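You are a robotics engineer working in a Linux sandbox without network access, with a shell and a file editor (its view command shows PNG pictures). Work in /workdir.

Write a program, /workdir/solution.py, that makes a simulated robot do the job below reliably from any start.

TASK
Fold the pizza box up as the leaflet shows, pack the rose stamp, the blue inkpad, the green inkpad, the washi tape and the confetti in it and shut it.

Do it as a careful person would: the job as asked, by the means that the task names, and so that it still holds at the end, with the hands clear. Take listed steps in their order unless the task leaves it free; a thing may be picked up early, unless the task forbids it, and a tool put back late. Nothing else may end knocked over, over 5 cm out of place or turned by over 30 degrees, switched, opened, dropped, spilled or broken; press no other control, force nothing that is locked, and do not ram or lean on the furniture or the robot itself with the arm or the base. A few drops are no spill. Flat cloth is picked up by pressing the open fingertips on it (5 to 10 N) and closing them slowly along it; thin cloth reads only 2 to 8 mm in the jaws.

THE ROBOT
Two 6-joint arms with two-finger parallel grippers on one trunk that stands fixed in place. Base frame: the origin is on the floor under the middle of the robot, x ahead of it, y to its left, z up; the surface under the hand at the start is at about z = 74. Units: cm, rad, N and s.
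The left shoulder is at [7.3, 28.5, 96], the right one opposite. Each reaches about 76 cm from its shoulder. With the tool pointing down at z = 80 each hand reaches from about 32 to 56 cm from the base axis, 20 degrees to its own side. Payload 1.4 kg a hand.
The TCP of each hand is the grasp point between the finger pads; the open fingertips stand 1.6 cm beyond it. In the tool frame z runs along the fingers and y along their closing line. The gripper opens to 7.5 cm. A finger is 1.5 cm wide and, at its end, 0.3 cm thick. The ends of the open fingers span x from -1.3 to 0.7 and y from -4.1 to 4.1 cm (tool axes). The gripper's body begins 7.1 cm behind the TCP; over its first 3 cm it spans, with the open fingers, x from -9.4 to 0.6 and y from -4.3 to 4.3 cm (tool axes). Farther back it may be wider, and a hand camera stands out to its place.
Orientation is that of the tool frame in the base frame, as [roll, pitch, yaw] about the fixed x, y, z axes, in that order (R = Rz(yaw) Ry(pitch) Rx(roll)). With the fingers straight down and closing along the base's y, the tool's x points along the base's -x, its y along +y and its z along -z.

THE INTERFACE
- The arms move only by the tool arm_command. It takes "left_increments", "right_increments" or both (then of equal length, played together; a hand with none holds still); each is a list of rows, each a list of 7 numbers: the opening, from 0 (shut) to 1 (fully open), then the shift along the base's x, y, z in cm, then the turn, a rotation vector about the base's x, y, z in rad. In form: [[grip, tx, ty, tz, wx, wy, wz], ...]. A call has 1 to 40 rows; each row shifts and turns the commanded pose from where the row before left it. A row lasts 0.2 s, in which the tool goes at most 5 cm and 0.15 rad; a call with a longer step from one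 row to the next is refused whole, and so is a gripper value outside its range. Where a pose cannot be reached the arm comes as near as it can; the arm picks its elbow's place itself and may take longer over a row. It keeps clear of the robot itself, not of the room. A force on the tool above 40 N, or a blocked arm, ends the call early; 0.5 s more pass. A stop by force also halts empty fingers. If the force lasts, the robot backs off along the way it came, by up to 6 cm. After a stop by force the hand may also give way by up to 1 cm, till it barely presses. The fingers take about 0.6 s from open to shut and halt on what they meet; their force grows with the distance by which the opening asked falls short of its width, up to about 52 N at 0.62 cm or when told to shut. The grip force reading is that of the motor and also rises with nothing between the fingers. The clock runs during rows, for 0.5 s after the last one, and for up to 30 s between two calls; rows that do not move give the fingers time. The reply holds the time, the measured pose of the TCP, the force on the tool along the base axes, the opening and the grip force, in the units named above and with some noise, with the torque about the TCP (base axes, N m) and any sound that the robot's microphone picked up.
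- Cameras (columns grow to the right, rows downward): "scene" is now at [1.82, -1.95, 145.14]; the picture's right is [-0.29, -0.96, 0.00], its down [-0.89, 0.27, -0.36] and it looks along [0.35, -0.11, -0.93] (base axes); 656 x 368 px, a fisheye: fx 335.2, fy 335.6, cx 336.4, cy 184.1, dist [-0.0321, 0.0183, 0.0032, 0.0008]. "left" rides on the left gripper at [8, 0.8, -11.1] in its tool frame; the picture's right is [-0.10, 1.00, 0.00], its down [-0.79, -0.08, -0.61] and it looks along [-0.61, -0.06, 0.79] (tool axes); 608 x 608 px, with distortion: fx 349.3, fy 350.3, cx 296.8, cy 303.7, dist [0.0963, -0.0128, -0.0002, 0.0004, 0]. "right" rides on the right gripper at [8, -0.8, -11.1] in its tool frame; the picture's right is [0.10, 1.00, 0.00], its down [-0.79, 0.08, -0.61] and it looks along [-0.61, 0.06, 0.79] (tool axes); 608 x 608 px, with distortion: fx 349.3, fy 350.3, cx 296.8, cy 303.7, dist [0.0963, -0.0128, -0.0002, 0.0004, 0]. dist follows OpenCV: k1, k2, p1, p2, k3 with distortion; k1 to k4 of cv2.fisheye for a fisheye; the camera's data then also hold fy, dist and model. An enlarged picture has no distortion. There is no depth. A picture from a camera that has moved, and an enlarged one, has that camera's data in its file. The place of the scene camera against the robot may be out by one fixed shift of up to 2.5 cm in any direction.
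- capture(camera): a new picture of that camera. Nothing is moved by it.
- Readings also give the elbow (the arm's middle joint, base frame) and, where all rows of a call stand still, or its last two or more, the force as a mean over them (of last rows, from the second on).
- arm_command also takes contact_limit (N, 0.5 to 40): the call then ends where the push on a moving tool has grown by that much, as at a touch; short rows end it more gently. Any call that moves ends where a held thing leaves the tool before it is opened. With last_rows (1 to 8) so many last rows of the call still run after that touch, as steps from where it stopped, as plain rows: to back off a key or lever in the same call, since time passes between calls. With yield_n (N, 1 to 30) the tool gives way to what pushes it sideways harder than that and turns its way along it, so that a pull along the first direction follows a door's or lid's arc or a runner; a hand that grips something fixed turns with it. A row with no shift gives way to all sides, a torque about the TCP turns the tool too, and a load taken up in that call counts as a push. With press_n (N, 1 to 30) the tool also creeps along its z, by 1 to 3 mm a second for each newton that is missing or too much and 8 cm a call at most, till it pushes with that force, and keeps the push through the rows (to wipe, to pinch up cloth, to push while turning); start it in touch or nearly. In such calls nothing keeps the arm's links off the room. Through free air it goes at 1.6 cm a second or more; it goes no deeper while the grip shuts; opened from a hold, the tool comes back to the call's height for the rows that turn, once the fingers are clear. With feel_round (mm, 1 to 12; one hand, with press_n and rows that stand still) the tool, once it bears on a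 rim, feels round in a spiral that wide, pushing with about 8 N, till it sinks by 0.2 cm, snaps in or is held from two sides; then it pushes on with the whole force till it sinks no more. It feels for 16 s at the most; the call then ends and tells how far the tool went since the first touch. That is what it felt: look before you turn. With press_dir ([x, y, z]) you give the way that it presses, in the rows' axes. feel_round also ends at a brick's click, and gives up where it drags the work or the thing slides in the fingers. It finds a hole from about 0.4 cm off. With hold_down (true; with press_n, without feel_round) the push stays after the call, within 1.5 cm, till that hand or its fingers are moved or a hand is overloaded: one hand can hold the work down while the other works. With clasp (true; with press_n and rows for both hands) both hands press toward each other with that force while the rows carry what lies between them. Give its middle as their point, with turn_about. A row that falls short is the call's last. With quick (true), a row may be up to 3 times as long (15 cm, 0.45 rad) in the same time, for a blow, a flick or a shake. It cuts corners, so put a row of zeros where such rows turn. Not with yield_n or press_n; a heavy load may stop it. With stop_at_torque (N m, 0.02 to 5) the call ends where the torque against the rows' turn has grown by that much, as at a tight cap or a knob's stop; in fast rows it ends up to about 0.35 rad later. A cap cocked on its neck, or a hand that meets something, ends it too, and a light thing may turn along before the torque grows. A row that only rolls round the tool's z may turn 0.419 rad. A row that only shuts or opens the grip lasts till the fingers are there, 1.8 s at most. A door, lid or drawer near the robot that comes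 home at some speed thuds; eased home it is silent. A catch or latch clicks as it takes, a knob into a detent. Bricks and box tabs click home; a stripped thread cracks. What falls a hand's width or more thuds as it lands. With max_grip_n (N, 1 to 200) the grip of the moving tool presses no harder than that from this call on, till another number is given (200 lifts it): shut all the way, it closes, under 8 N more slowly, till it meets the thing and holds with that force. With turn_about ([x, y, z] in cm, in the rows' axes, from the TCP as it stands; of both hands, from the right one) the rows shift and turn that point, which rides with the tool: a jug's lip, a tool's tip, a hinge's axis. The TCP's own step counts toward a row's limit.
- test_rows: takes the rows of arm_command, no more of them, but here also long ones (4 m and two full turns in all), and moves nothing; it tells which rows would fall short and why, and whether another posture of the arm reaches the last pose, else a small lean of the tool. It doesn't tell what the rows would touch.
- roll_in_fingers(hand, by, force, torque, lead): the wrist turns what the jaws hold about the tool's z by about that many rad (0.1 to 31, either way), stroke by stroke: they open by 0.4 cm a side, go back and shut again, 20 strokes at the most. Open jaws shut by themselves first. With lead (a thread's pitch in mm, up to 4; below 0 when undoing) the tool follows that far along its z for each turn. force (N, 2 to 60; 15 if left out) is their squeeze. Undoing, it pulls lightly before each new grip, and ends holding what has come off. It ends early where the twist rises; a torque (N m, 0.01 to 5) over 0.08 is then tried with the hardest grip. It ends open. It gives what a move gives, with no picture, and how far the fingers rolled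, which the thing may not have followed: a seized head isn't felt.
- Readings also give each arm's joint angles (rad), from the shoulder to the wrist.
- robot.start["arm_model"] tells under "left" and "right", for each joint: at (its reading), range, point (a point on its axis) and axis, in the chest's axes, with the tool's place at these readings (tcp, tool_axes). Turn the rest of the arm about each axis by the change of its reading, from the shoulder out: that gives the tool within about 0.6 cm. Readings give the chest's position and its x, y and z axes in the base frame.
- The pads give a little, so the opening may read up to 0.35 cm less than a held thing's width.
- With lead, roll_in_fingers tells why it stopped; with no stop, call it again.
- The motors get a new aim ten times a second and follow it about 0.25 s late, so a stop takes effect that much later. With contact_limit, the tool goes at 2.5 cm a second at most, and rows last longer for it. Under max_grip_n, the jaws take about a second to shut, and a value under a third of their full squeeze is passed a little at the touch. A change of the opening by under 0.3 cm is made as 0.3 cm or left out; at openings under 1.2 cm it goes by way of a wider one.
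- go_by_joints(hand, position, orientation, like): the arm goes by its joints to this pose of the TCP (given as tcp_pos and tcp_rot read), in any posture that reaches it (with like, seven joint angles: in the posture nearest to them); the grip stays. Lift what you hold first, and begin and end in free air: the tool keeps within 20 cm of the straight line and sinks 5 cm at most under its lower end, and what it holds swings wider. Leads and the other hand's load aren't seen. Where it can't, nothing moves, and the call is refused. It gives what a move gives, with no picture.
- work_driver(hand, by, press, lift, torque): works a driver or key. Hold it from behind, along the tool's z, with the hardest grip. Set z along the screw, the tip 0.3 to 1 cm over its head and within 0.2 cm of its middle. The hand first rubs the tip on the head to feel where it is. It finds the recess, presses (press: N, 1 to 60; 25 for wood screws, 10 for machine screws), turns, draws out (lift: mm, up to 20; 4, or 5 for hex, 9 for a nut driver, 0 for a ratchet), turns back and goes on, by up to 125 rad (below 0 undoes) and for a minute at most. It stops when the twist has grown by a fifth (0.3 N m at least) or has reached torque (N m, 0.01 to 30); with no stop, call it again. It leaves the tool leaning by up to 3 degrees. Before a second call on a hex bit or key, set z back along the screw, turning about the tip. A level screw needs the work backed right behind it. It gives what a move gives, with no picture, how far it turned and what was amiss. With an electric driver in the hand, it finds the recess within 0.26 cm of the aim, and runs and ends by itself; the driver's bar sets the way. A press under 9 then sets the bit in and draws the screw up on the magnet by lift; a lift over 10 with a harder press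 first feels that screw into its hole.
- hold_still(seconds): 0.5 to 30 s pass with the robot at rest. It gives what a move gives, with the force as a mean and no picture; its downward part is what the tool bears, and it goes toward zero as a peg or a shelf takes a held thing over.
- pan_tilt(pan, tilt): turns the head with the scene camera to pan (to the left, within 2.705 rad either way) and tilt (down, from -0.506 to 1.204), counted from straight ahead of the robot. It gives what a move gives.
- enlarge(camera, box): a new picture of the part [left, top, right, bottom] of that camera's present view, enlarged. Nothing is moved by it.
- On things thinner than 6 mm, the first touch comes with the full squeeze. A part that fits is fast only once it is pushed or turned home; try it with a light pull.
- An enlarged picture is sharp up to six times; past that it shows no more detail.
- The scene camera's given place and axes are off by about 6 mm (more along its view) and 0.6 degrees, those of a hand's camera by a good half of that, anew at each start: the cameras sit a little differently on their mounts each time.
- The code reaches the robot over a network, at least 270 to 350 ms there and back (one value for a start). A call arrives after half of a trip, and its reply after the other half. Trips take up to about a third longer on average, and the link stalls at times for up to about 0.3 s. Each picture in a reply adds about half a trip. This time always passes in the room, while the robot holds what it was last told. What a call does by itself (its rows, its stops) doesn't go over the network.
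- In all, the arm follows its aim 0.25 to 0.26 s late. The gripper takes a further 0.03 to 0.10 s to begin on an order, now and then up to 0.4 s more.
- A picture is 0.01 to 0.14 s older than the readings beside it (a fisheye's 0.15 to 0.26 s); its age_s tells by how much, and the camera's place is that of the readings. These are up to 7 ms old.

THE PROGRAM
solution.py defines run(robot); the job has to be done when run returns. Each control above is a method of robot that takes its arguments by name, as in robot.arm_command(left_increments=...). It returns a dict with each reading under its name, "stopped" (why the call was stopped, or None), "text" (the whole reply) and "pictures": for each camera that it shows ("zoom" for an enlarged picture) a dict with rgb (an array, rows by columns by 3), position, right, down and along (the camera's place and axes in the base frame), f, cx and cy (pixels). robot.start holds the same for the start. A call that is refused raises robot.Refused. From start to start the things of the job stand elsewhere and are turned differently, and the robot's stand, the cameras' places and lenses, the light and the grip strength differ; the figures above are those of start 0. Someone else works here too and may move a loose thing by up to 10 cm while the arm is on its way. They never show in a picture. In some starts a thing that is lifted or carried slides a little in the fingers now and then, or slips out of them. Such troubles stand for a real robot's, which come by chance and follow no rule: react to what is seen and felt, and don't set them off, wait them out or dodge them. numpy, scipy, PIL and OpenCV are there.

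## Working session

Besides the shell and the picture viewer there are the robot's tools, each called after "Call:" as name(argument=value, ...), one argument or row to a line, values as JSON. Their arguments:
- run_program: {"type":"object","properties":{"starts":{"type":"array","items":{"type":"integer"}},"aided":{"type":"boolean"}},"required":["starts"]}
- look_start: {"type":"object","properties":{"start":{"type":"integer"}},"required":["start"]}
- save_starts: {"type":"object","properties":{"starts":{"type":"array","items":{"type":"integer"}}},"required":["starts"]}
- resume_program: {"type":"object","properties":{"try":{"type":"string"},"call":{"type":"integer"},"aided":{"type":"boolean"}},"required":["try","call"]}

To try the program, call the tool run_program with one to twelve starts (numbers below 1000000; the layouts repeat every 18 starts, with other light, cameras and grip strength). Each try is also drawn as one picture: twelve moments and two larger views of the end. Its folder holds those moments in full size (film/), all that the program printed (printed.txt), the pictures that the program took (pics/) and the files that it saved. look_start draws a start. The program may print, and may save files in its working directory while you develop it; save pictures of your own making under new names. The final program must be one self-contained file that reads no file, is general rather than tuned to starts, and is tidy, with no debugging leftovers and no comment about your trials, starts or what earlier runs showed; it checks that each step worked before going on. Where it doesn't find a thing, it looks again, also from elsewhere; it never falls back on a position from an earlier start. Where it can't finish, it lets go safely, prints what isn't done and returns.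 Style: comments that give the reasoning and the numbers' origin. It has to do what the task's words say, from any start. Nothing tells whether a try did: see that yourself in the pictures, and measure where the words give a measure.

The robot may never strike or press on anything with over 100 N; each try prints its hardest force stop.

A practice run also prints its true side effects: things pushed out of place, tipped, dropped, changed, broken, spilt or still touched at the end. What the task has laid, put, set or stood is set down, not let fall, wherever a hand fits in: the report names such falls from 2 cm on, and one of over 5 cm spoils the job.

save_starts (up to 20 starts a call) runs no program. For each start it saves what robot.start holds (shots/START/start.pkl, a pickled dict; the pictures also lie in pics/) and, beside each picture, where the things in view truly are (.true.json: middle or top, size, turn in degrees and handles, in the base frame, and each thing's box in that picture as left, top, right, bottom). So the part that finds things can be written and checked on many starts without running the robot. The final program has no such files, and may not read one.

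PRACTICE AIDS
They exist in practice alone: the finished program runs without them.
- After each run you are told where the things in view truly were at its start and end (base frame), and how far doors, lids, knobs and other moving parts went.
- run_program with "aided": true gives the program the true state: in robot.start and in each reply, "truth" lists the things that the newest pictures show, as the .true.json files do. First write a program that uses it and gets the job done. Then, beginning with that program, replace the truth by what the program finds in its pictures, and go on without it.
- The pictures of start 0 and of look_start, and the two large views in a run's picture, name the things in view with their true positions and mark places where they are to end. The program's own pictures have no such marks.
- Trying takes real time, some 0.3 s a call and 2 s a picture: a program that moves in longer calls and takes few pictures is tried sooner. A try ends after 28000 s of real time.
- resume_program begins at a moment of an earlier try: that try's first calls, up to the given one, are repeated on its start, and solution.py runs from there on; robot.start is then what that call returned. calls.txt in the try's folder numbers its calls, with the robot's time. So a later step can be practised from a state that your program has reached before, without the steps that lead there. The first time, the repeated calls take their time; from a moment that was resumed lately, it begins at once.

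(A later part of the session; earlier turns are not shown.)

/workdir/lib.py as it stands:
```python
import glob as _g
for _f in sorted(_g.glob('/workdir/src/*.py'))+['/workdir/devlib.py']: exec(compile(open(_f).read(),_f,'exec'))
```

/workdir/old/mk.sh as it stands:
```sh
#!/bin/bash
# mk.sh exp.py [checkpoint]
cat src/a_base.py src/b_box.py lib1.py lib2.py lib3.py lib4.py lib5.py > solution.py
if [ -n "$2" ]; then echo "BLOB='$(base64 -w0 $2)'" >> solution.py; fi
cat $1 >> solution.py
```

Call:
run_program(
  starts=[0,1,2,3,4,5,6,7,8],
  aided=true,
)

```text
start 0: the program ran to its end; ended at 443 s after 319 calls; force stops 0; side effects: none; picture: runs/055_start0/film.png
truly, at the start (base frame, cm): pizza box middle [31.7, 3.2, 74.1], turned -16.0 degrees; rose stamp middle [39.5, -20.6, 75.4], turned -85.0 degrees; pizza box inside top [31.8, 3.3, 74.2], turned -16.0 degrees; blue inkpad middle [46.7, -20.4, 75.3], turned -94.0 degrees; green inkpad middle [46.7, -27.6, 75.3], turned -86.0 degrees; washi tape middle [39.5, -27.7, 75.3], turned -90.0 degrees; confetti middle [32.3, -24.0, 75.4], turned -90.0 degrees; pizza box front wall middle [29.0, -6.1, 74.1], turned to -0.0 degrees (shut 90.0, open 0.0); pizza box left side middle [21.4, 6.2, 74.1], turned to -0.0 degrees (shut 90.0, open 0.0); pizza box left front ear middle [18.8, -3.1, 74.1], turned to -0.0 degrees (shut 90.0, open 0.0); pizza box wall top middle [28.2, -8.8, 74.1], turned to -0.0 degrees (shut 90.0, open 0.0); pizza box inner wall middle [27.5, -11.5, 74.1], turned to -0.0 degrees (shut 90.0, open 0.0); pizza box back wall middle [34.4, 12.5, 74.1], turned to -0.0 degrees (shut 90.0, open 0.0); pizza box left back ear middle [24.1, 15.4, 74.1], turned to 0.0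 degrees (shut 90.0, open 0.0); pizza box right side middle [42.0, 0.2, 74.1], turned to -0.0 degrees (shut 90.0, open 0.0); pizza box right front ear middle [39.3, -9.1, 74.1], turned to -0.0 degrees (shut 90.0, open 0.0)
truly, at the end (base frame, cm): pizza box middle [31.7, 3.2, 74.1], turned -16.0 degrees; rose stamp middle [39.5, -20.6, 75.4], turned -85.0 degrees; pizza box inside top [31.8, 3.3, 74.2], turned -16.0 degrees; blue inkpad middle [46.7, -20.4, 75.3], turned -94.0 degrees; green inkpad middle [46.7, -27.6, 75.3], turned -86.0 degrees; washi tape middle [39.5, -27.7, 75.3], turned -90.0 degrees; confetti middle [32.3, -24.0, 75.4], turned -90.0 degrees; gift goods tray middle [39.5, -24.0, 74.6], turned -90.0 degrees; pizza box inner wall middle [27.5, -11.5, 74.1], turned to -0.0 degrees (shut 90.0, open 0.0); pizza box wall top middle [28.2, -8.8, 74.1], turned to -0.0 degrees (shut 90.0, open 0.0); pizza box left lid wing middle [27.8, 24.3, 74.1], turned to 0.0 degrees (shut 90.0, open 0.0); pizza box lid flap middle [39.4, 29.7, 74.1], turned to 0.0 degrees (shut 90.0, open 0.0); pizza box front wall middle [29.0, -6.1, 74.1], turned to -0.0 degrees (shut 90.0, open 0.0); pizza box right front ear middle [39.3, -9.1, 74.1], turned to -0.0 degrees (shut 90.0, open 0.0); pizza box lid middle [37.0, 21.3, 74.1], turned to 0.0 degrees (shut 90.0, open 0.0); pizza box left front ear middle [18.8, -3.1, 74.1], turned to -0.0 degrees (shut 90.0, open 0.0)
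truly, parts that move: pizza box front wall turns from 90 (shut) to 0 (open) degrees: -0 at the start, -0 to -0 on the way, -0 at the end; pizza box left side turns from 90 (shut) to 0 (open) degrees: -0 at the start, -0 to -0 on the way, -0 at the end; pizza box left front ear turns from 90 (shut) to 0 (open) degrees: -0 at the start, -0 to -0 on the way, -0 at the end; pizza box wall top turns from 90 (shut) to 0 (open) degrees: -0 at the start, -0 to -0 on the way, -0 at the end; pizza box inner wall turns from 90 (shut) to 0 (open) degrees: -0 at the start, -0 to -0 on the way, -0 at the end; pizza box back wall turns from 90 (shut) to 0 (open) degrees: -0 at the start, -0 to -0 on the way, -0 at the end; pizza box left back ear turns from 90 (shut) to 0 (open) degrees: 0 at the start, 0 to 0 on the way, 0 at the end; pizza box right side turns from 90 (shut) to 0 (open) degrees: -0 at the start, -0 to -0 on the way, -0 at the end
NOTE ["left hand out of reach, approached as far as the arm can: row 8 (row 8: the arm would meet the robot's body; short by 0.9 cm and 0.105 rad)"]
left cal [ 0.12 -0.32  0.47 -1.69 -1.03 -2.15] [-0.04  0.14  0.03] 6
NOTE ["left hand out of reach, approached as far as the arm can: row 6 (row 6: the arm would meet the robot's body; short by 0.5 cm and 0.14 rad)"]
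NOTE ["left hand out of reach, approached as far as the arm can: row 1 (row 1: the arm would meet the robot's body; short by 2.0 cm and 0.07 rad)"]
right cal [-0.68 -0.55  0.01  1.3   0.28  2.25] [ 0.31  0.1  -0.35] 6
NOTE ["right hand out of reach, approached as far as the arm can: row 1 (row 1: the arm would meet the robot's body; short by 0.3 cm and 0.017 rad)"]

start 1: the program ran to its end; ended at 454 s after 319 calls; force stops 0; side effects: none; picture: runs/055_start1/film.png
truly, at the start (base frame, cm): pizza box middle [47.9, 20.4, 74.1], turned -9.0 degrees; rose stamp middle [43.2, -22.5, 75.4], turned 89.0 degrees; blue inkpad middle [36.1, -21.9, 75.3], turned 80.0 degrees; green inkpad middle [36.8, -14.7, 75.3], turned 87.0 degrees; washi tape middle [44.0, -15.4, 75.3], turned 84.0 degrees; confetti middle [50.8, -19.9, 75.4], turned 84.0 degrees; gift goods tray middle [43.6, -19.1, 74.6], turned 84.0 degrees; pizza box left front ear middle [35.8, 12.5, 74.1], turned to -0.0 degrees (shut 90.0, open 0.0); pizza box inner wall middle [45.4, 5.3, 74.1], turned to -0.0 degrees (shut 90.0, open 0.0); pizza box left side middle [37.3, 22.1, 74.1], turned to -0.0 degrees (shut 90.0, open 0.0); pizza box wall top middle [45.9, 8.0, 74.1], turned to -0.0 degrees (shut 90.0, open 0.0); pizza box front wall middle [46.3, 10.9, 74.1], turned to -0.0 degrees (shut 90.0, open 0.0); pizza box left back ear middle [38.8, 31.6, 74.1], turned to 0.0 degrees (shut 90.0, open 0.0); pizza box right front ear middle [56.9, 9.1, 74.1], turned to -0.0 degrees (shut 90.0, open 0.0); pizza box back wall middle [49.4, 29.9, 74.1], turned to -0.0 degrees (shut 90.0, open 0.0); pizza box right side middle [58.4, 18.7, 74.1], turned to -0.0 degrees (shut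 90.0, open 0.0)
truly, at the end (base frame, cm): pizza box middle [47.9, 20.4, 74.1], turned -9.0 degrees; rose stamp middle [43.2, -22.5, 75.4], turned 89.0 degrees; pizza box inside top [47.9, 20.5, 74.2], turned -9.0 degrees; blue inkpad middle [36.1, -21.9, 75.3], turned 80.0 degrees; green inkpad middle [36.8, -14.7, 75.3], turned 87.0 degrees; washi tape middle [44.0, -15.4, 75.3], turned 84.0 degrees; confetti middle [50.8, -19.9, 75.4], turned 84.0 degrees; pizza box left lid wing middle [41.3, 40.9, 74.1], turned to 0.0 degrees (shut 90.0, open 0.0); pizza box left back ear middle [38.8, 31.6, 74.1], turned to 0.0 degrees (shut 90.0, open 0.0); gift goods tray middle [43.6, -19.1, 74.6], turned 84.0 degrees; pizza box left side middle [37.3, 22.1, 74.1], turned to -0.0 degrees (shut 90.0, open 0.0); pizza box lid middle [50.9, 39.0, 74.1], turned to 0.0 degrees (shut 90.0, open 0.0); pizza box lid flap middle [52.2, 47.7, 74.1], turned to 0.0 degrees (shut 90.0, open 0.0); pizza box back wall middle [49.4, 29.9, 74.1], turned to -0.0 degrees (shut 90.0, open 0.0); pizza box left front ear middle [35.8, 12.5, 74.1], turned to -0.0 degrees (shut 90.0, open 0.0); pizza box right lid wing middle [60.5, 37.8, 74.1], turned to 0.0 degrees (shut 90.0, open 0.0)
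truly, parts that move: pizza box left front ear turns from 90 (shut) to 0 (open) degrees: -0 at the start, -0 to -0 on the way, -0 at the end; pizza box inner wall turns from 90 (shut) to 0 (open) degrees: -0 at the start, -0 to -0 on the way, -0 at the end; pizza box left side turns from 90 (shut) to 0 (open) degrees: -0 at the start, -0 to -0 on the way, -0 at the end; pizza box wall top turns from 90 (shut) to 0 (open) degrees: -0 at the start, -0 to -0 on the way, -0 at the end; pizza box front wall turns from 90 (shut) to 0 (open) degrees: -0 at the start, -0 to -0 on the way, -0 at the end; pizza box left back ear turns from 90 (shut) to 0 (open) degrees: 0 at the start, 0 to 0 on the way, 0 at the end; pizza box right front ear turns from 90 (shut) to 0 (open) degrees: -0 at the start, -0 to -0 on the way, -0 at the end; pizza box back wall turns from 90 (shut) to 0 (open) degrees: -0 at the start, -0 to -0 on the way, -0 at the end
left cal [-1.6   2.56 -2.5   2.02 -1.73  0.1 ] [-0.2  -0.09  0.18] 6
right cal [ 0.19  0.86 -1.61  0.23  1.25 -3.65] [0.   0.21 0.32] 6
unreachable right [44.2  17.26 90.85] 0.38 [0.67 1.35 0.15 1.09 0.86 0.5 ]
clipped right [0.   0.   0.11 0.   0.   0.  ]

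start 2: the program ran to its end; ended at 458 s after 319 calls; force stops 0; side effects: none; picture: runs/055_start2/film.png
truly, at the start (base frame, cm): pizza box middle [45.4, 16.0, 74.1], turned 22.0 degrees; rose stamp middle [49.9, -10.6, 75.4], turned -85.0 degrees; pizza box inside top [45.4, 16.2, 74.2], turned 22.0 degrees; blue inkpad middle [57.1, -10.4, 75.3], turned -94.0 degrees; green inkpad middle [57.1, -17.6, 75.3], turned -87.0 degrees; washi tape middle [49.9, -17.7, 75.3], turned -90.0 degrees; confetti middle [42.7, -13.9, 75.4], turned -90.0 degrees; gift goods tray middle [49.9, -14.0, 74.6], turned -90.0 degrees; pizza box left side middle [35.5, 12.0, 74.1], turned to -0.0 degrees (shut 90.0, open 0.0); pizza box left front ear middle [39.2, 3.0, 74.1], turned to -0.0 degrees (shut 90.0, open 0.0); pizza box left back ear middle [31.9, 20.9, 74.1], turned to 0.0 degrees (shut 90.0, open 0.0); pizza box inner wall middle [51.2, 1.8, 74.1], turned to -0.0 degrees (shut 90.0, open 0.0); pizza box wall top middle [50.1, 4.4, 74.1], turned to -0.0 degrees (shut 90.0, open 0.0); pizza box front wall middle [49.1, 7.1, 74.1], turned to -0.0 degrees (shut 90.0, open 0.0); pizza box left lid wing middle [29.2, 30.1, 74.1], turned to 0.0 degrees (shut 90.0, open 0.0); pizza box back wall middle [41.8, 25.0, 74.1], turned to -0.0 degrees (shut 90.0, open 0.0)
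truly, at the end (base frame, cm): pizza box middle [45.4, 16.0, 74.1], turned 22.0 degrees; rose stamp middle [49.9, -10.6, 75.4], turned -85.0 degrees; pizza box inside top [45.4, 16.2, 74.2], turned 22.0 degrees; blue inkpad middle [57.1, -10.4, 75.3], turned -94.0 degrees; green inkpad middle [57.1, -17.6, 75.3], turned -87.0 degrees; washi tape middle [49.9, -17.7, 75.3], turned -90.0 degrees; confetti middle [42.7, -13.9, 75.4], turned -90.0 degrees; pizza box lid flap middle [35.0, 41.6, 74.1], turned to 0.0 degrees (shut 90.0, open 0.0); pizza box left lid wing middle [29.2, 30.1, 74.1], turned to 0.0 degrees (shut 90.0, open 0.0); pizza box lid middle [38.3, 33.5, 74.1], turned to 0.0 degrees (shut 90.0, open 0.0); pizza box right lid wing middle [47.2, 37.4, 74.1], turned to 0.0 degrees (shut 90.0, open 0.0); pizza box left back ear middle [31.9, 20.9, 74.1], turned to 0.0 degrees (shut 90.0, open 0.0); pizza box back wall middle [41.8, 25.0, 74.1], turned to -0.0 degrees (shut 90.0, open 0.0); gift goods tray middle [49.9, -14.0, 74.6], turned -90.0 degrees; pizza box right back ear middle [51.7, 28.9, 74.1], turned to 0.0 degrees (shut 90.0, open 0.0); pizza box left side middle [35.5, 12.0, 74.1], turned to -0.0 degrees (shut 90.0, open 0.0)
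truly, parts that move: pizza box left side turns from 90 (shut) to 0 (open) degrees: -0 at the start, -0 to -0 on the way, -0 at the end; pizza box left front ear turns from 90 (shut) to 0 (open) degrees: -0 at the start, -0 to -0 on the way, -0 at the end; pizza box left back ear turns from 90 (shut) to 0 (open) degrees: 0 at the start, 0 to 0 on the way, 0 at the end; pizza box inner wall turns from 90 (shut) to 0 (open) degrees: -0 at the start, -0 to -0 on the way, -0 at the end; pizza box wall top turns from 90 (shut) to 0 (open) degrees: -0 at the start, -0 to -0 on the way, -0 at the end; pizza box front wall turns from 90 (shut) to 0 (open) degrees: -0 at the start, -0 to -0 on the way, -0 at the end; pizza box left lid wing turns from 90 (shut) to 0 (open) degrees: 0 at the start, 0 to 0 on the way, 0 at the end; pizza box back wall turns from 90 (shut) to 0 (open) degrees: -0 at the start, -0 to -0 on the way, -0 at the end
left cal [-0.29 -0.96  1.5  -2.43 -0.35 -1.11] [-0.03  0.02  0.07] 6
unreachable left [50.7  10.79 89.9 ] 1.53 [ 0.25  1.26  0.16  1.54  0.95 -0.92]
clipped left [ 0.    0.    0.16 -0.06  0.    0.  ]
right cal [-1.08  1.35 -1.78  2.   -1.    0.71] [0.17 0.03 0.15] 6

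start 3: the program ran to its end; ended at 421 s after 319 calls; force stops 0; side effects: none; picture: runs/055_start3/film.png
truly, at the start (base frame, cm): pizza box middle [44.4, 13.5, 74.1], turned 3.0 degrees; rose stamp middle [38.9, -25.3, 75.4], turned 50.0 degrees; blue inkpad middle [33.7, -20.4, 75.3], turned 42.0 degrees; green inkpad middle [38.7, -15.3, 75.3], turned 49.0 degrees; washi tape middle [43.9, -20.3, 75.3], turned 45.0 degrees; confetti middle [46.4, -28.0, 75.4], turned 45.0 degrees; pizza box left front ear middle [34.3, 3.2, 74.1], turned to -0.0 degrees (shut 90.0, open 0.0); gift goods tray middle [41.3, -22.9, 74.6], turned 45.0 degrees; pizza box left side middle [33.7, 12.8, 74.1], turned to -0.0 degrees (shut 90.0, open 0.0); pizza box front wall middle [45.0, 3.8, 74.1], turned to -0.0 degrees (shut 90.0, open 0.0); pizza box wall top middle [45.1, 1.0, 74.1], turned to -0.0 degrees (shut 90.0, open 0.0); pizza box inner wall middle [45.3, -1.8, 74.1], turned to -0.0 degrees (shut 90.0, open 0.0); pizza box left back ear middle [33.1, 22.4, 74.1], turned to 0.0 degrees (shut 90.0, open 0.0); folded cream t-shirt middle [56.2, -50.5, 77.1], turned -89.0 degrees; pizza box back wall middle [43.8, 23.1, 74.1], turned to -0.0 degrees (shut 90.0, open 0.0); folded cream t-shirt middle [56.5, -50.1, 75.0], turned -91.0 degrees
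truly, at the end (base frame, cm): pizza box middle [45.3, 10.2, 74.1], turned 6.0 degrees; rose stamp middle [38.9, -25.3, 75.4], turned 50.0 degrees; pizza box inside top [45.3, 10.3, 74.2], turned 6.0 degrees; blue inkpad middle [33.7, -20.4, 75.3], turned 42.0 degrees; green inkpad middle [38.7, -15.3, 75.3], turned 49.0 degrees; washi tape middle [43.9, -20.3, 75.3], turned 45.0 degrees; confetti middle [46.4, -28.0, 75.4], turned 45.0 degrees; gift goods tray middle [41.3, -22.9, 74.6], turned 45.0 degrees; pizza box lid flap middle [42.5, 37.6, 74.1], turned to 0.0 degrees (shut 90.0, open 0.0); pizza box left lid wing middle [33.7, 28.2, 74.1], turned to 0.1 degrees (shut 90.0, open 0.0); pizza box lid middle [43.4, 28.9, 74.1], turned to 0.0 degrees (shut 90.0, open 0.0); pizza box left back ear middle [33.7, 18.6, 74.1], turned to 0.2 degrees (shut 90.0, open 0.0); pizza box left front ear middle [35.7, -0.6, 74.1], turned to 0.0 degrees (shut 90.0, open 0.0); pizza box right lid wing middle [53.0, 30.2, 74.1], turned to 0.0 degrees (shut 90.0, open 0.0); pizza box back wall middle [44.4, 19.8, 74.1], turned to 0.0 degrees (shut 90.0, open 0.0); pizza box inner wall middle [46.9, -5.1, 74.1], turned to -0.0 degrees (shut 90.0, open 0.0)
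truly, parts that move: pizza box left front ear turns from 90 (shut) to 0 (open) degrees: -0 at the start, -0 to -0 on the way, 0 at the end; pizza box left side turns from 90 (shut) to 0 (open) degrees: -0 at the start, -0 to 0.2 on the way, 0.2 at the end; pizza box front wall turns from 90 (shut) to 0 (open) degrees: -0 at the start, -0 to 0.1 on the way, 0 at the end; pizza box wall top turns from 90 (shut) to 0 (open) degrees: -0 at the start, -0 to -0 on the way, -0 at the end; pizza box inner wall turns from 90 (shut) to 0 (open) degrees: -0 at the start, -0 to -0 on the way, -0 at the end; pizza box left back ear turns from 90 (shut) to 0 (open) degrees: 0 at the start, 0 to 0.2 on the way, 0.2 at the end; pizza box back wall turns from 90 (shut) to 0 (open) degrees: -0 at the start, -0 to -0 on the way, 0 at the end; pizza box left lid wing turns from 90 (shut) to 0 (open) degrees: 0 at the start, 0 to 0.1 on the way, 0.1 at the end
left cal [ 0.24 -3.4   3.18 -3.67 -1.19 -1.41] [ 0.45  0.16 -0.08] 6
unreachable left [48.11  7.16 89.88] 1.85 [ 0.33  1.12  0.43  1.54  0.95 -0.9 ]
clipped left [ 0.    0.    0.   -0.08  0.    0.  ]
unreachable right [44.56 10.5  81.  ] 35.64 [ 0.9   2.06  0.03  1.54  1.6  -1.45]
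clipped right [ 0.   -0.04  0.28 -0.05  0.    0.  ]
NOTE ['stopped in row 15 (right hand): the arm was blocked (hand on something outside); the commanded pose is now the measured one']
right cal [-0.38  2.2  -2.49 -0.8  -1.18  2.3 ] [ 1.45  0.11 -1.61] 6
unreachable right [50.49 12.3  80.54] 2.97 [ 0.68  1.54  0.03  1.12  1.22 -0.32]
clipped right [0.   0.   0.21 0.   0.   0.  ]

start 4: the program ran to its end; ended at 453 s after 319 calls; force stops 0; side effects: none; picture: runs/055_start4/film.png
truly, at the start (base frame, cm): pizza box middle [36.7, 21.1, 74.1], turned 8.0 degrees; rose stamp middle [39.5, -5.6, 75.4], turned -85.0 degrees; pizza box inside top [36.6, 21.2, 74.2], turned 8.0 degrees; blue inkpad middle [46.7, -5.4, 75.3], turned -94.0 degrees; green inkpad middle [46.7, -12.6, 75.3], turned -86.0 degrees; washi tape middle [39.5, -12.7, 75.3], turned -90.0 degrees; confetti middle [32.3, -9.0, 75.4], turned -90.0 degrees; pizza box left front ear middle [27.4, 10.0, 74.1], turned to -0.0 degrees (shut 90.0, open 0.0); pizza box front wall middle [38.0, 11.5, 74.1], turned to -0.0 degrees (shut 90.0, open 0.0); pizza box left side middle [26.0, 19.6, 74.1], turned to -0.0 degrees (shut 90.0, open 0.0); pizza box wall top middle [38.4, 8.7, 74.1], turned to -0.0 degrees (shut 90.0, open 0.0); pizza box inner wall middle [38.8, 5.9, 74.1], turned to -0.0 degrees (shut 90.0, open 0.0); pizza box left back ear middle [24.7, 29.1, 74.1], turned to 0.0 degrees (shut 90.0, open 0.0); pizza box right front ear middle [48.6, 13.0, 74.1], turned to -0.0 degrees (shut 90.0, open 0.0); pizza box back wall middle [35.3, 30.6, 74.1], turned to -0.0 degrees (shut 90.0, open 0.0); pizza box right side middle [47.3, 22.6, 74.1], turned to -0.0 degrees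 (shut 90.0, open 0.0)
truly, at the end (base frame, cm): pizza box middle [34.7, 21.2, 74.1], turned 6.0 degrees; rose stamp middle [39.5, -5.6, 75.4], turned -85.0 degrees; pizza box inside top [34.7, 21.4, 74.3], turned 6.0 degrees; blue inkpad middle [46.7, -5.4, 75.3], turned -94.0 degrees; green inkpad middle [46.7, -12.6, 75.3], turned -86.0 degrees; washi tape middle [39.5, -12.7, 75.3], turned -90.0 degrees; confetti middle [32.3, -9.0, 75.4], turned -90.0 degrees; pizza box left lid wing middle [23.2, 39.4, 74.1], turned to 0.1 degrees (shut 90.0, open 0.0); pizza box lid flap middle [32.0, 48.7, 74.1], turned to 0.0 degrees (shut 90.0, open 0.0); pizza box lid middle [32.8, 40.0, 74.1], turned to -0.0 degrees (shut 90.0, open 0.0); pizza box left back ear middle [23.1, 29.7, 74.1], turned to -0.0 degrees (shut 90.0, open 0.0); pizza box back wall middle [33.7, 30.8, 74.1], turned to -0.0 degrees (shut 90.0, open 0.0); pizza box right lid wing middle [42.4, 41.3, 74.1], turned to 0.0 degrees (shut 90.0, open 0.0); pizza box right back ear middle [44.4, 31.8, 74.1], turned to 0.2 degrees (shut 90.0, open 0.0); pizza box left side middle [24.0, 20.2, 74.1], turned to 0.4 degrees (shut 90.0, open 0.0); folded cream t-shirt middle [51.2, -40.5, 77.1], turned -89.0 degrees
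truly, parts that move: pizza box left front ear turns from 90 (shut) to 0 (open) degrees: -0 at the start, -0 to 0.2 on the way, 0.2 at the end; pizza box front wall turns from 90 (shut) to 0 (open) degrees: -0 at the start, -0.1 to -0 on the way, 0 at the end; pizza box left side turns from 90 (shut) to 0 (open) degrees: -0 at the start, -0 to 0.4 on the way, 0.4 at the end; pizza box wall top turns from 90 (shut) to 0 (open) degrees: -0 at the start, -0 to 0.8 on the way, 0.8 at the end; pizza box inner wall turns from 90 (shut) to 0 (open) degrees: -0 at the start, -0 to -0 on the way, 0 at the end; pizza box left back ear turns from 90 (shut) to 0 (open) degrees: 0 at the start, 0 to 0 on the way, -0 at the end; pizza box right front ear turns from 90 (shut) to 0 (open) degrees: -0 at the start, -0 to 0.1 on the way, 0.1 at the end; pizza box back wall turns from 90 (shut) to 0 (open) degrees: -0 at the start, -0.1 to -0 on the way, -0 at the end
NOTE ["left hand out of reach, approached as far as the arm can: row 8 (row 8: the arm would meet the robot's body; short by 0.4 cm and 0.052 rad)"]
left cal [-0.6   1.87 -1.43  0.46  0.95  0.72] [ 0.14 -0.03  0.11] 6
right cal [ 1.99 -1.01  1.25 -3.4   2.37  4.3 ] [ 0.47  0.27 -0.04] 6
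unreachable right [33.82 20.25 81.06] 13.7 [0.81 1.76 0.03 1.44 0.85 0.74]
clipped right [0.   0.   0.27 0.   0.   0.  ]
NOTE ["right hand out of reach, approached as far as the arm can: row 2 (row 2: the arm would meet the robot's body; short by 1.6 cm and 0.035 rad)"]
NOTE ["right hand out of reach, approached as far as the arm can: row 2 (row 2: the arm would meet the robot's body; short by 0.6 cm and 0.07 rad)"]
NOTE ["right hand out of reach, approached as far as the arm can: row 1 (row 1: the arm would meet the robot's body; short by 1.5 cm and 0.07 rad)"]
NOTE ["right hand out of reach, approached as far as the arm can: row 1 (row 1: the arm would meet the robot's body; short by 0.7 cm and 0.017 rad)"]

start 5: the program ran to its end; ended at 423 s after 319 calls; force stops 0; side effects: none; picture: runs/055_start5/film.png
truly, at the start (base frame, cm): pizza box middle [37.0, 19.5, 74.1], turned 3.0 degrees; rose stamp middle [45.7, -8.8, 75.4], turned -82.0 degrees; pizza box inside top [37.0, 19.7, 74.2], turned 3.0 degrees; blue inkpad middle [52.9, -8.3, 75.3], turned -91.0 degrees; green inkpad middle [53.2, -15.5, 75.3], turned -84.0 degrees; washi tape middle [46.0, -15.9, 75.3], turned -87.0 degrees; confetti middle [38.7, -12.6, 75.4], turned -87.0 degrees; gift goods tray middle [45.9, -12.2, 74.6], turned -87.0 degrees; pizza box left side middle [26.3, 18.9, 74.1], turned to -0.0 degrees (shut 90.0, open 0.0); pizza box left front ear middle [26.8, 9.2, 74.1], turned to -0.0 degrees (shut 90.0, open 0.0); pizza box front wall middle [37.5, 9.9, 74.1], turned to -0.0 degrees (shut 90.0, open 0.0); pizza box wall top middle [37.7, 7.0, 74.1], turned to -0.0 degrees (shut 90.0, open 0.0); pizza box left back ear middle [25.8, 28.5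, 74.1], turned to 0.0 degrees (shut 90.0, open 0.0); pizza box inner wall middle [37.8, 4.2, 74.1], turned to -0.0 degrees (shut 90.0, open 0.0); pizza box back wall middle [36.4, 29.1, 74.1], turned to -0.0 degrees (shut 90.0, open 0.0); pizza box right side middle [47.7, 20.1, 74.1], turned to -0.0 degrees (shut 90.0, open 0.0)
truly, at the end (base frame, cm): pizza box middle [36.2, 16.0, 74.1], turned 5.0 degrees; rose stamp middle [45.7, -8.8, 75.4], turned -82.0 degrees; pizza box inside top [36.2, 16.1, 74.2], turned 5.0 degrees; blue inkpad middle [52.9, -8.3, 75.3], turned -91.0 degrees; green inkpad middle [53.2, -15.5, 75.3], turned -84.0 degrees; washi tape middle [46.0, -15.9, 75.3], turned -87.0 degrees; confetti middle [38.7, -12.6, 75.4], turned -87.0 degrees; pizza box lid flap middle [33.6, 43.4, 74.1], turned to -0.0 degrees (shut 90.0, open 0.0); pizza box left lid wing middle [24.8, 34.2, 74.1], turned to 0.1 degrees (shut 90.0, open 0.0); pizza box lid middle [34.4, 34.7, 74.1], turned to -0.0 degrees (shut 90.0, open 0.0); pizza box left back ear middle [24.6, 24.5, 74.2], turned to 0.3 degrees (shut 90.0, open 0.0); pizza box right lid wing middle [44.1, 35.9, 74.1], turned to 0.1 degrees (shut 90.0, open 0.0); pizza box back wall middle [35.3, 25.6, 74.1], turned to 0.0 degrees (shut 90.0, open 0.0); pizza box right back ear middle [45.9, 26.5, 74.2], turned to 0.3 degrees (shut 90.0, open 0.0); gift goods tray middle [45.9, -12.2, 74.6], turned -87.0 degrees; pizza box left side middle [25.5, 15.0, 74.1], turned to 0.3 degrees (shut 90.0, open 0.0)
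truly, parts that move: pizza box left side turns from 90 (shut) to 0 (open) degrees: -0 at the start, -0 to 0.3 on the way, 0.3 at the end; pizza box left front ear turns from 90 (shut) to 0 (open) degrees: -0 at the start, -0 to 0.2 on the way, 0.2 at the end; pizza box front wall turns from 90 (shut) to 0 (open) degrees: -0 at the start, -0 to 0.3 on the way, 0 at the end; pizza box wall top turns from 90 (shut) to 0 (open) degrees: -0 at the start, -0 to -0 on the way, -0 at the end; pizza box left back ear turns from 90 (shut) to 0 (open) degrees: 0 at the start, 0 to 0.3 on the way, 0.3 at the end; pizza box inner wall turns from 90 (shut) to 0 (open) degrees: -0 at the start, -0 to -0 on the way, -0 at the end; pizza box back wall turns from 90 (shut) to 0 (open) degrees: -0 at the start, -0 to -0 on the way, 0 at the end; pizza box right side turns from 90 (shut) to 0 (open) degrees: -0 at the start, -0 to 0.3 on the way, 0.3 at the end
left cal [-2.49  1.82 -1.74  2.3  -1.14  1.2 ] [0.04 0.33 0.04] 6
right cal [ 0.22  0.71 -0.97 -0.05  1.37 -0.44] [0.06 0.24 0.12] 6
unreachable right [43.09 18.3  80.54] 18.59 [ 0.83  1.7   0.03  1.42  1.22 -0.33]
clipped right [0.   0.   0.24 0.   0.   0.  ]

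start 6: the program ran to its end; ended at 435 s after 319 calls; force stops 0; side effects: none; picture: runs/055_start6/film.png
truly, at the start (base frame, cm): pizza box middle [38.0, 16.1, 74.1], turned 6.0 degrees; rose stamp middle [31.5, -21.0, 75.4], turned -8.0 degrees; pizza box inside top [38.0, 16.2, 74.2], turned 6.0 degrees; blue inkpad middle [32.9, -14.0, 75.3], turned -16.0 degrees; green inkpad middle [39.9, -15.6, 75.3], turned -9.0 degrees; washi tape middle [38.4, -22.6, 75.3], turned -13.0 degrees; confetti middle [33.2, -28.8, 75.4], turned -13.0 degrees; pizza box left front ear middle [28.4, 5.3, 74.1], turned to -0.0 degrees (shut 90.0, open 0.0); pizza box inner wall middle [39.6, 0.8, 74.1], turned to -0.0 degrees (shut 90.0, open 0.0); pizza box wall top middle [39.3, 3.6, 74.1], turned to -0.0 degrees (shut 90.0, open 0.0); pizza box front wall middle [39.0, 6.5, 74.1], turned to -0.0 degrees (shut 90.0, open 0.0); gift goods tray middle [34.8, -21.8, 74.6], turned -13.0 degrees; pizza box left side middle [27.3, 15.0, 74.1], turned to -0.0 degrees (shut 90.0, open 0.0); pizza box right front ear middle [49.6, 7.5, 74.1], turned to -0.0 degrees (shut 90.0, open 0.0); pizza box left back ear middle [26.4, 24.5, 74.1], turned to 0.0 degrees (shut 90.0, open 0.0); pizza box back wall middle [37.0, 25.7, 74.1], turned to -0.0 degrees (shut 90.0, open 0.0)
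truly, at the end (base frame, cm): pizza box middle [38.0, 16.1, 74.1], turned 6.0 degrees; rose stamp middle [31.5, -21.0, 75.4], turned -8.0 degrees; pizza box inside top [38.0, 16.2, 74.2], turned 6.0 degrees; blue inkpad middle [32.9, -14.0, 75.3], turned -16.0 degrees; green inkpad middle [39.9, -15.6, 75.3], turned -9.0 degrees; washi tape middle [38.4, -22.6, 75.3], turned -13.0 degrees; confetti middle [33.2, -28.8, 75.4], turned -13.0 degrees; pizza box lid flap middle [35.2, 43.5, 74.1], turned to 0.0 degrees (shut 90.0, open 0.0); pizza box left lid wing middle [26.4, 34.2, 74.1], turned to 0.0 degrees (shut 90.0, open 0.0); gift goods tray middle [34.8, -21.8, 74.6], turned -13.0 degrees; pizza box lid middle [36.1, 34.8, 74.1], turned to 0.0 degrees (shut 90.0, open 0.0); pizza box left back ear middle [26.4, 24.5, 74.1], turned to 0.0 degrees (shut 90.0, open 0.0); pizza box right lid wing middle [45.7, 36.1, 74.1], turned to 0.0 degrees (shut 90.0, open 0.0); pizza box back wall middle [37.0, 25.7, 74.1], turned to -0.0 degrees (shut 90.0, open 0.0); pizza box right back ear middle [47.7, 26.7, 74.1], turned to 0.0 degrees (shut 90.0, open 0.0); folded cream t-shirt middle [51.2, -50.5, 77.1], turned -89.0 degrees
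truly, parts that move: pizza box left front ear turns from 90 (shut) to 0 (open) degrees: -0 at the start, -0 to -0 on the way, -0 at the end; pizza box inner wall turns from 90 (shut) to 0 (open) degrees: -0 at the start, -0 to -0 on the way, -0 at the end; pizza box wall top turns from 90 (shut) to 0 (open) degrees: -0 at the start, -0 to -0 on the way, -0 at the end; pizza box front wall turns from 90 (shut) to 0 (open) degrees: -0 at the start, -0 to -0 on the way, -0 at the end; pizza box left side turns from 90 (shut) to 0 (open) degrees: -0 at the start, -0 to -0 on the way, -0 at the end; pizza box right front ear turns from 90 (shut) to 0 (open) degrees: -0 at the start, -0 to -0 on the way, -0 at the end; pizza box left back ear turns from 90 (shut) to 0 (open) degrees: 0 at the start, 0 to 0 on the way, 0 at the end; pizza box back wall turns from 90 (shut) to 0 (open) degrees: -0 at the start, -0 to -0 on the way, -0 at the end
left cal [ 0.68 -1.98  2.2  -3.53  0.4   1.3 ] [0.06 0.19 0.02] 6
right cal [-0.31  0.55 -0.65 -0.45 -1.22 -1.34] [0.05 0.23 0.09] 6

start 7: the program ran to its end; ended at 432 s after 319 calls; force stops 0; side effects: none; picture: runs/055_start7/film.png
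truly, at the start (base frame, cm): pizza box middle [46.5, 17.4, 74.1], turned 5.0 degrees; rose stamp middle [54.4, -11.2, 75.4], turned -120.0 degrees; pizza box inside top [46.5, 17.5, 74.2], turned 5.0 degrees; blue inkpad middle [60.4, -15.2, 75.3], turned -129.0 degrees; green inkpad middle [56.2, -21.1, 75.3], turned -122.0 degrees; washi tape middle [50.3, -17.0, 75.3], turned -125.0 degrees; confetti middle [46.5, -9.8, 75.4], turned -125.0 degrees; gift goods tray middle [52.4, -14.0, 74.6], turned -125.0 degrees; pizza box left front ear middle [36.7, 6.8, 74.1], turned to -0.0 degrees (shut 90.0, open 0.0); pizza box left side middle [35.8, 16.4, 74.1], turned to -0.0 degrees (shut 90.0, open 0.0); pizza box inner wall middle [47.9, 2.1, 74.1], turned to -0.0 degrees (shut 90.0, open 0.0); pizza box left back ear middle [35.0, 26.0, 74.1], turned to 0.0 degrees (shut 90.0, open 0.0); pizza box wall top middle [47.6, 4.9, 74.1], turned to -0.0 degrees (shut 90.0, open 0.0); pizza box front wall middle [47.4, 7.8, 74.1], turned to -0.0 degrees (shut 90.0, open 0.0); pizza box back wall middle [45.6, 27.0, 74.1], turned to -0.0 degrees (shut 90.0, open 0.0); pizza box left lid wing middle [35.1, 35.6, 74.1], turned to 0.0 degrees (shut 90.0, open 0.0)
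truly, at the end (base frame, cm): pizza box middle [46.5, 17.4, 74.1], turned 5.0 degrees; rose stamp middle [54.4, -11.2, 75.4], turned -120.0 degrees; pizza box inside top [46.5, 17.5, 74.2], turned 5.0 degrees; blue inkpad middle [60.4, -15.2, 75.3], turned -129.0 degrees; green inkpad middle [56.2, -21.1, 75.3], turned -122.0 degrees; washi tape middle [50.3, -17.0, 75.3], turned -125.0 degrees; confetti middle [46.5, -9.8, 75.4], turned -125.0 degrees; pizza box left lid wing middle [35.1, 35.6, 74.1], turned to 0.0 degrees (shut 90.0, open 0.0); pizza box lid flap middle [44.0, 44.9, 74.1], turned to 0.0 degrees (shut 90.0, open 0.0); pizza box left back ear middle [35.0, 26.0, 74.1], turned to 0.0 degrees (shut 90.0, open 0.0); pizza box lid middle [44.8, 36.2, 74.1], turned to 0.0 degrees (shut 90.0, open 0.0); pizza box back wall middle [45.6, 27.0, 74.1], turned to -0.0 degrees (shut 90.0, open 0.0); pizza box left side middle [35.8, 16.4, 74.1], turned to -0.0 degrees (shut 90.0, open 0.0); pizza box right lid wing middle [54.4, 37.4, 74.1], turned to 0.0 degrees (shut 90.0, open 0.0); gift goods tray middle [52.4, -14.0, 74.6], turned -125.0 degrees; pizza box right back ear middle [56.3, 27.9, 74.1], turned to 0.0 degrees (shut 90.0, open 0.0)
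truly, parts that move: pizza box left front ear turns from 90 (shut) to 0 (open) degrees: -0 at the start, -0 to -0 on the way, -0 at the end; pizza box left side turns from 90 (shut) to 0 (open) degrees: -0 at the start, -0 to -0 on the way, -0 at the end; pizza box inner wall turns from 90 (shut) to 0 (open) degrees: -0 at the start, -0 to -0 on the way, -0 at the end; pizza box left back ear turns from 90 (shut) to 0 (open) degrees: 0 at the start, 0 to 0 on the way, 0 at the end; pizza box wall top turns from 90 (shut) to 0 (open) degrees: -0 at the start, -0 to -0 on the way, -0 at the end; pizza box front wall turns from 90 (shut) to 0 (open) degrees: -0 at the start, -0 to -0 on the way, -0 at the end; pizza box back wall turns from 90 (shut) to 0 (open) degrees: -0 at the start, -0 to -0 on the way, -0 at the end; pizza box left lid wing turns from 90 (shut) to 0 (open) degrees: 0 at the start, 0 to 0 on the way, 0 at the end
left cal [-0.56  2.01 -2.25  1.49  0.39 -2.62] [-0.07  0.19  0.1 ] 6
unreachable left [50.44 11.47 89.92] 2.89 [ 0.23  1.15  0.36  1.54  0.95 -0.9 ]
right cal [ 0.96 -1.53  1.57 -2.54  0.92  0.69] [ 0.55  0.25 -0.13] 6

start 8: the program ran to its end; ended at 432 s after 319 calls; force stops 0; side effects: none; picture: runs/055_start8/film.png
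truly, at the start (base frame, cm): pizza box middle [46.4, 29.1, 74.1], turned 5.0 degrees; rose stamp middle [46.9, -9.3, 75.4], turned -179.0 degrees; pizza box inside top [46.4, 29.2, 74.2], turned 5.0 degrees; blue inkpad middle [46.6, -16.5, 75.3], turned 173.0 degrees; green inkpad middle [39.4, -16.1, 75.3], turned 180.0 degrees; washi tape middle [39.8, -8.9, 75.3], turned 176.0 degrees; confetti middle [43.9, -1.9, 75.4], turned 176.0 degrees; pizza box left front ear middle [36.6, 18.5, 74.1], turned to -0.0 degrees (shut 90.0, open 0.0); pizza box left side middle [35.8, 28.2, 74.1], turned to -0.0 degrees (shut 90.0, open 0.0); pizza box front wall middle [47.3, 19.5, 74.1], turned to -0.0 degrees (shut 90.0, open 0.0); pizza box wall top middle [47.5, 16.6, 74.1], turned to -0.0 degrees (shut 90.0, open 0.0); gift goods tray middle [43.5, -9.1, 74.6], turned 176.0 degrees; pizza box inner wall middle [47.8, 13.8, 74.1], turned to -0.0 degrees (shut 90.0, open 0.0); pizza box left back ear middle [35.0, 37.7, 74.1], turned to 0.0 degrees (shut 90.0, open 0.0); pizza box back wall middle [45.6, 38.7, 74.1], turned to -0.0 degrees (shut 90.0, open 0.0); pizza box right front ear middle [57.9, 20.4, 74.1], turned to -0.0 degrees (shut 90.0, open 0.0)
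truly, at the end (base frame, cm): pizza box middle [46.4, 29.1, 74.1], turned 5.0 degrees; rose stamp middle [46.9, -9.3, 75.4], turned -179.0 degrees; pizza box inside top [46.4, 29.2, 74.2], turned 5.0 degrees; blue inkpad middle [46.6, -16.5, 75.3], turned 173.0 degrees; green inkpad middle [39.4, -16.1, 75.3], turned 180.0 degrees; washi tape middle [39.8, -8.9, 75.3], turned 176.0 degrees; confetti middle [43.9, -1.9, 75.4], turned 176.0 degrees; pizza box left lid wing middle [35.1, 47.3, 74.1], turned to 0.0 degrees (shut 90.0, open 0.0); pizza box left back ear middle [35.0, 37.7, 74.1], turned to 0.0 degrees (shut 90.0, open 0.0); pizza box left side middle [35.8, 28.2, 74.1], turned to -0.0 degrees (shut 90.0, open 0.0); pizza box lid middle [44.8, 47.9, 74.1], turned to 0.0 degrees (shut 90.0, open 0.0); pizza box back wall middle [45.6, 38.7, 74.1], turned to -0.0 degrees (shut 90.0, open 0.0); pizza box lid flap middle [44.0, 56.6, 74.1], turned to 0.0 degrees (shut 90.0, open 0.0); gift goods tray middle [43.5, -9.1, 74.6], turned 176.0 degrees; pizza box left front ear middle [36.6, 18.5, 74.1], turned to -0.0 degrees (shut 90.0, open 0.0); pizza box right lid wing middle [54.4, 49.0, 74.1], turned to 0.0 degrees (shut 90.0, open 0.0)
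truly, parts that move: pizza box left front ear turns from 90 (shut) to 0 (open) degrees: -0 at the start, -0 to -0 on the way, -0 at the end; pizza box left side turns from 90 (shut) to 0 (open) degrees: -0 at the start, -0 to -0 on the way, -0 at the end; pizza box front wall turns from 90 (shut) to 0 (open) degrees: -0 at the start, -0 to -0 on the way, -0 at the end; pizza box wall top turns from 90 (shut) to 0 (open) degrees: -0 at the start, -0 to -0 on the way, -0 at the end; pizza box inner wall turns from 90 (shut) to 0 (open) degrees: -0 at the start, -0 to -0 on the way, -0 at the end; pizza box left back ear turns from 90 (shut) to 0 (open) degrees: 0 at the start, 0 to 0 on the way, 0 at the end; pizza box back wall turns from 90 (shut) to 0 (open) degrees: -0 at the start, -0 to -0 on the way, -0 at the end; pizza box right front ear turns from 90 (shut) to 0 (open) degrees: -0 at the start, -0 to -0 on the way, -0 at the end
left cal [-1.33  1.86 -2.83  3.28 -2.29 -1.47] [0.16 0.13 0.03] 6
clipped right [0.   0.   0.04 0.   0.   0.  ]
right cal [-1.52 -0.42  0.67  2.26 -1.87 -0.62] [ 0.65 -0.19 -0.25] 6
```

```bash
cd /workdir && ls && ls src old && chmod +x mk.sh && cat mk.sh && cat x1.py && wc -l src/*.py devlib.py lib.py
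```

```text
dev0.py
devlib.py
lib.py
mk.sh
mont.py
old
pics
runs
shots
solution.py
src
start0
t1.py
t2.py
w
x1.py
old:
an1.py
an10.py
an11.py
an12.py
an2.py
an3.py
an4.py
an5.py
an6.py
an7.py
an8.py
an9.py
e1.py
e10.py
e11.py
e12.py
e13.py
e14.py
e15.py
e16.py
e17.py
e18.py
e19.py
e2.py
e20.py
e21.py
e22.py
e23.py
e24.py
e25.py
e26.py
e27.py
e28.py
e29.py
e3.py
e30.py
e31.py
e32.py
e33.py
e4.py
e5.py
e6.py
e7.py
e8.py
e9.py
geo0.py
lastrun.sh
lib0.py
lib1.py
lib2.py
lib3.py
lib4.py
lib5.py
mk.sh
src0
view.txt

src:
a_base.py
b_box.py
c_vision.py
d_belief.py
e_arms.py
f_eyes.py
#!/bin/bash
# mk.sh [dev files...]
cat src/*.py > solution.py
if [ -n "$1" ]; then cat devlib.py "$@" >> solution.py; fi
def run(robot):
    j=Eyes(robot); j.belief.put_box([40,15,0]); j.park(*HANDS)
    j.read(robot.pan_tilt(pan=0.15,tilt=1.1)); j.read(robot.hold_still(seconds=.5))
    ok=j.find_box(180); B=j.belief
    print(ok,np.round(B.fit),B.place*[1,1,57.3],B.x[3:6])
    z=robot.enlarge(camera='scene',box=[int(x) for x in np.r_[j.head.project([62,6,75]),j.head.project([26,-34,75])].clip(0,[655,367,655,367])])
    pickle.dump(dict(start={k:v for k,v in robot.start.items() if k!='pictures'},head=j.head.__dict__,x=B.x,P=B.P,zoom=z['pictures']['zoom'],truth=z['truth']+robot.start['truth'],post={h:tuple(p) for h,p in j.posture.items()}),open('sv.pkl','wb'))
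  173 src/a_base.py
  121 src/b_box.py
  198 src/c_vision.py
  182 src/d_belief.py
  204 src/e_arms.py
   56 src/f_eyes.py
   20 devlib.py
    2 lib.py
  956 total
```

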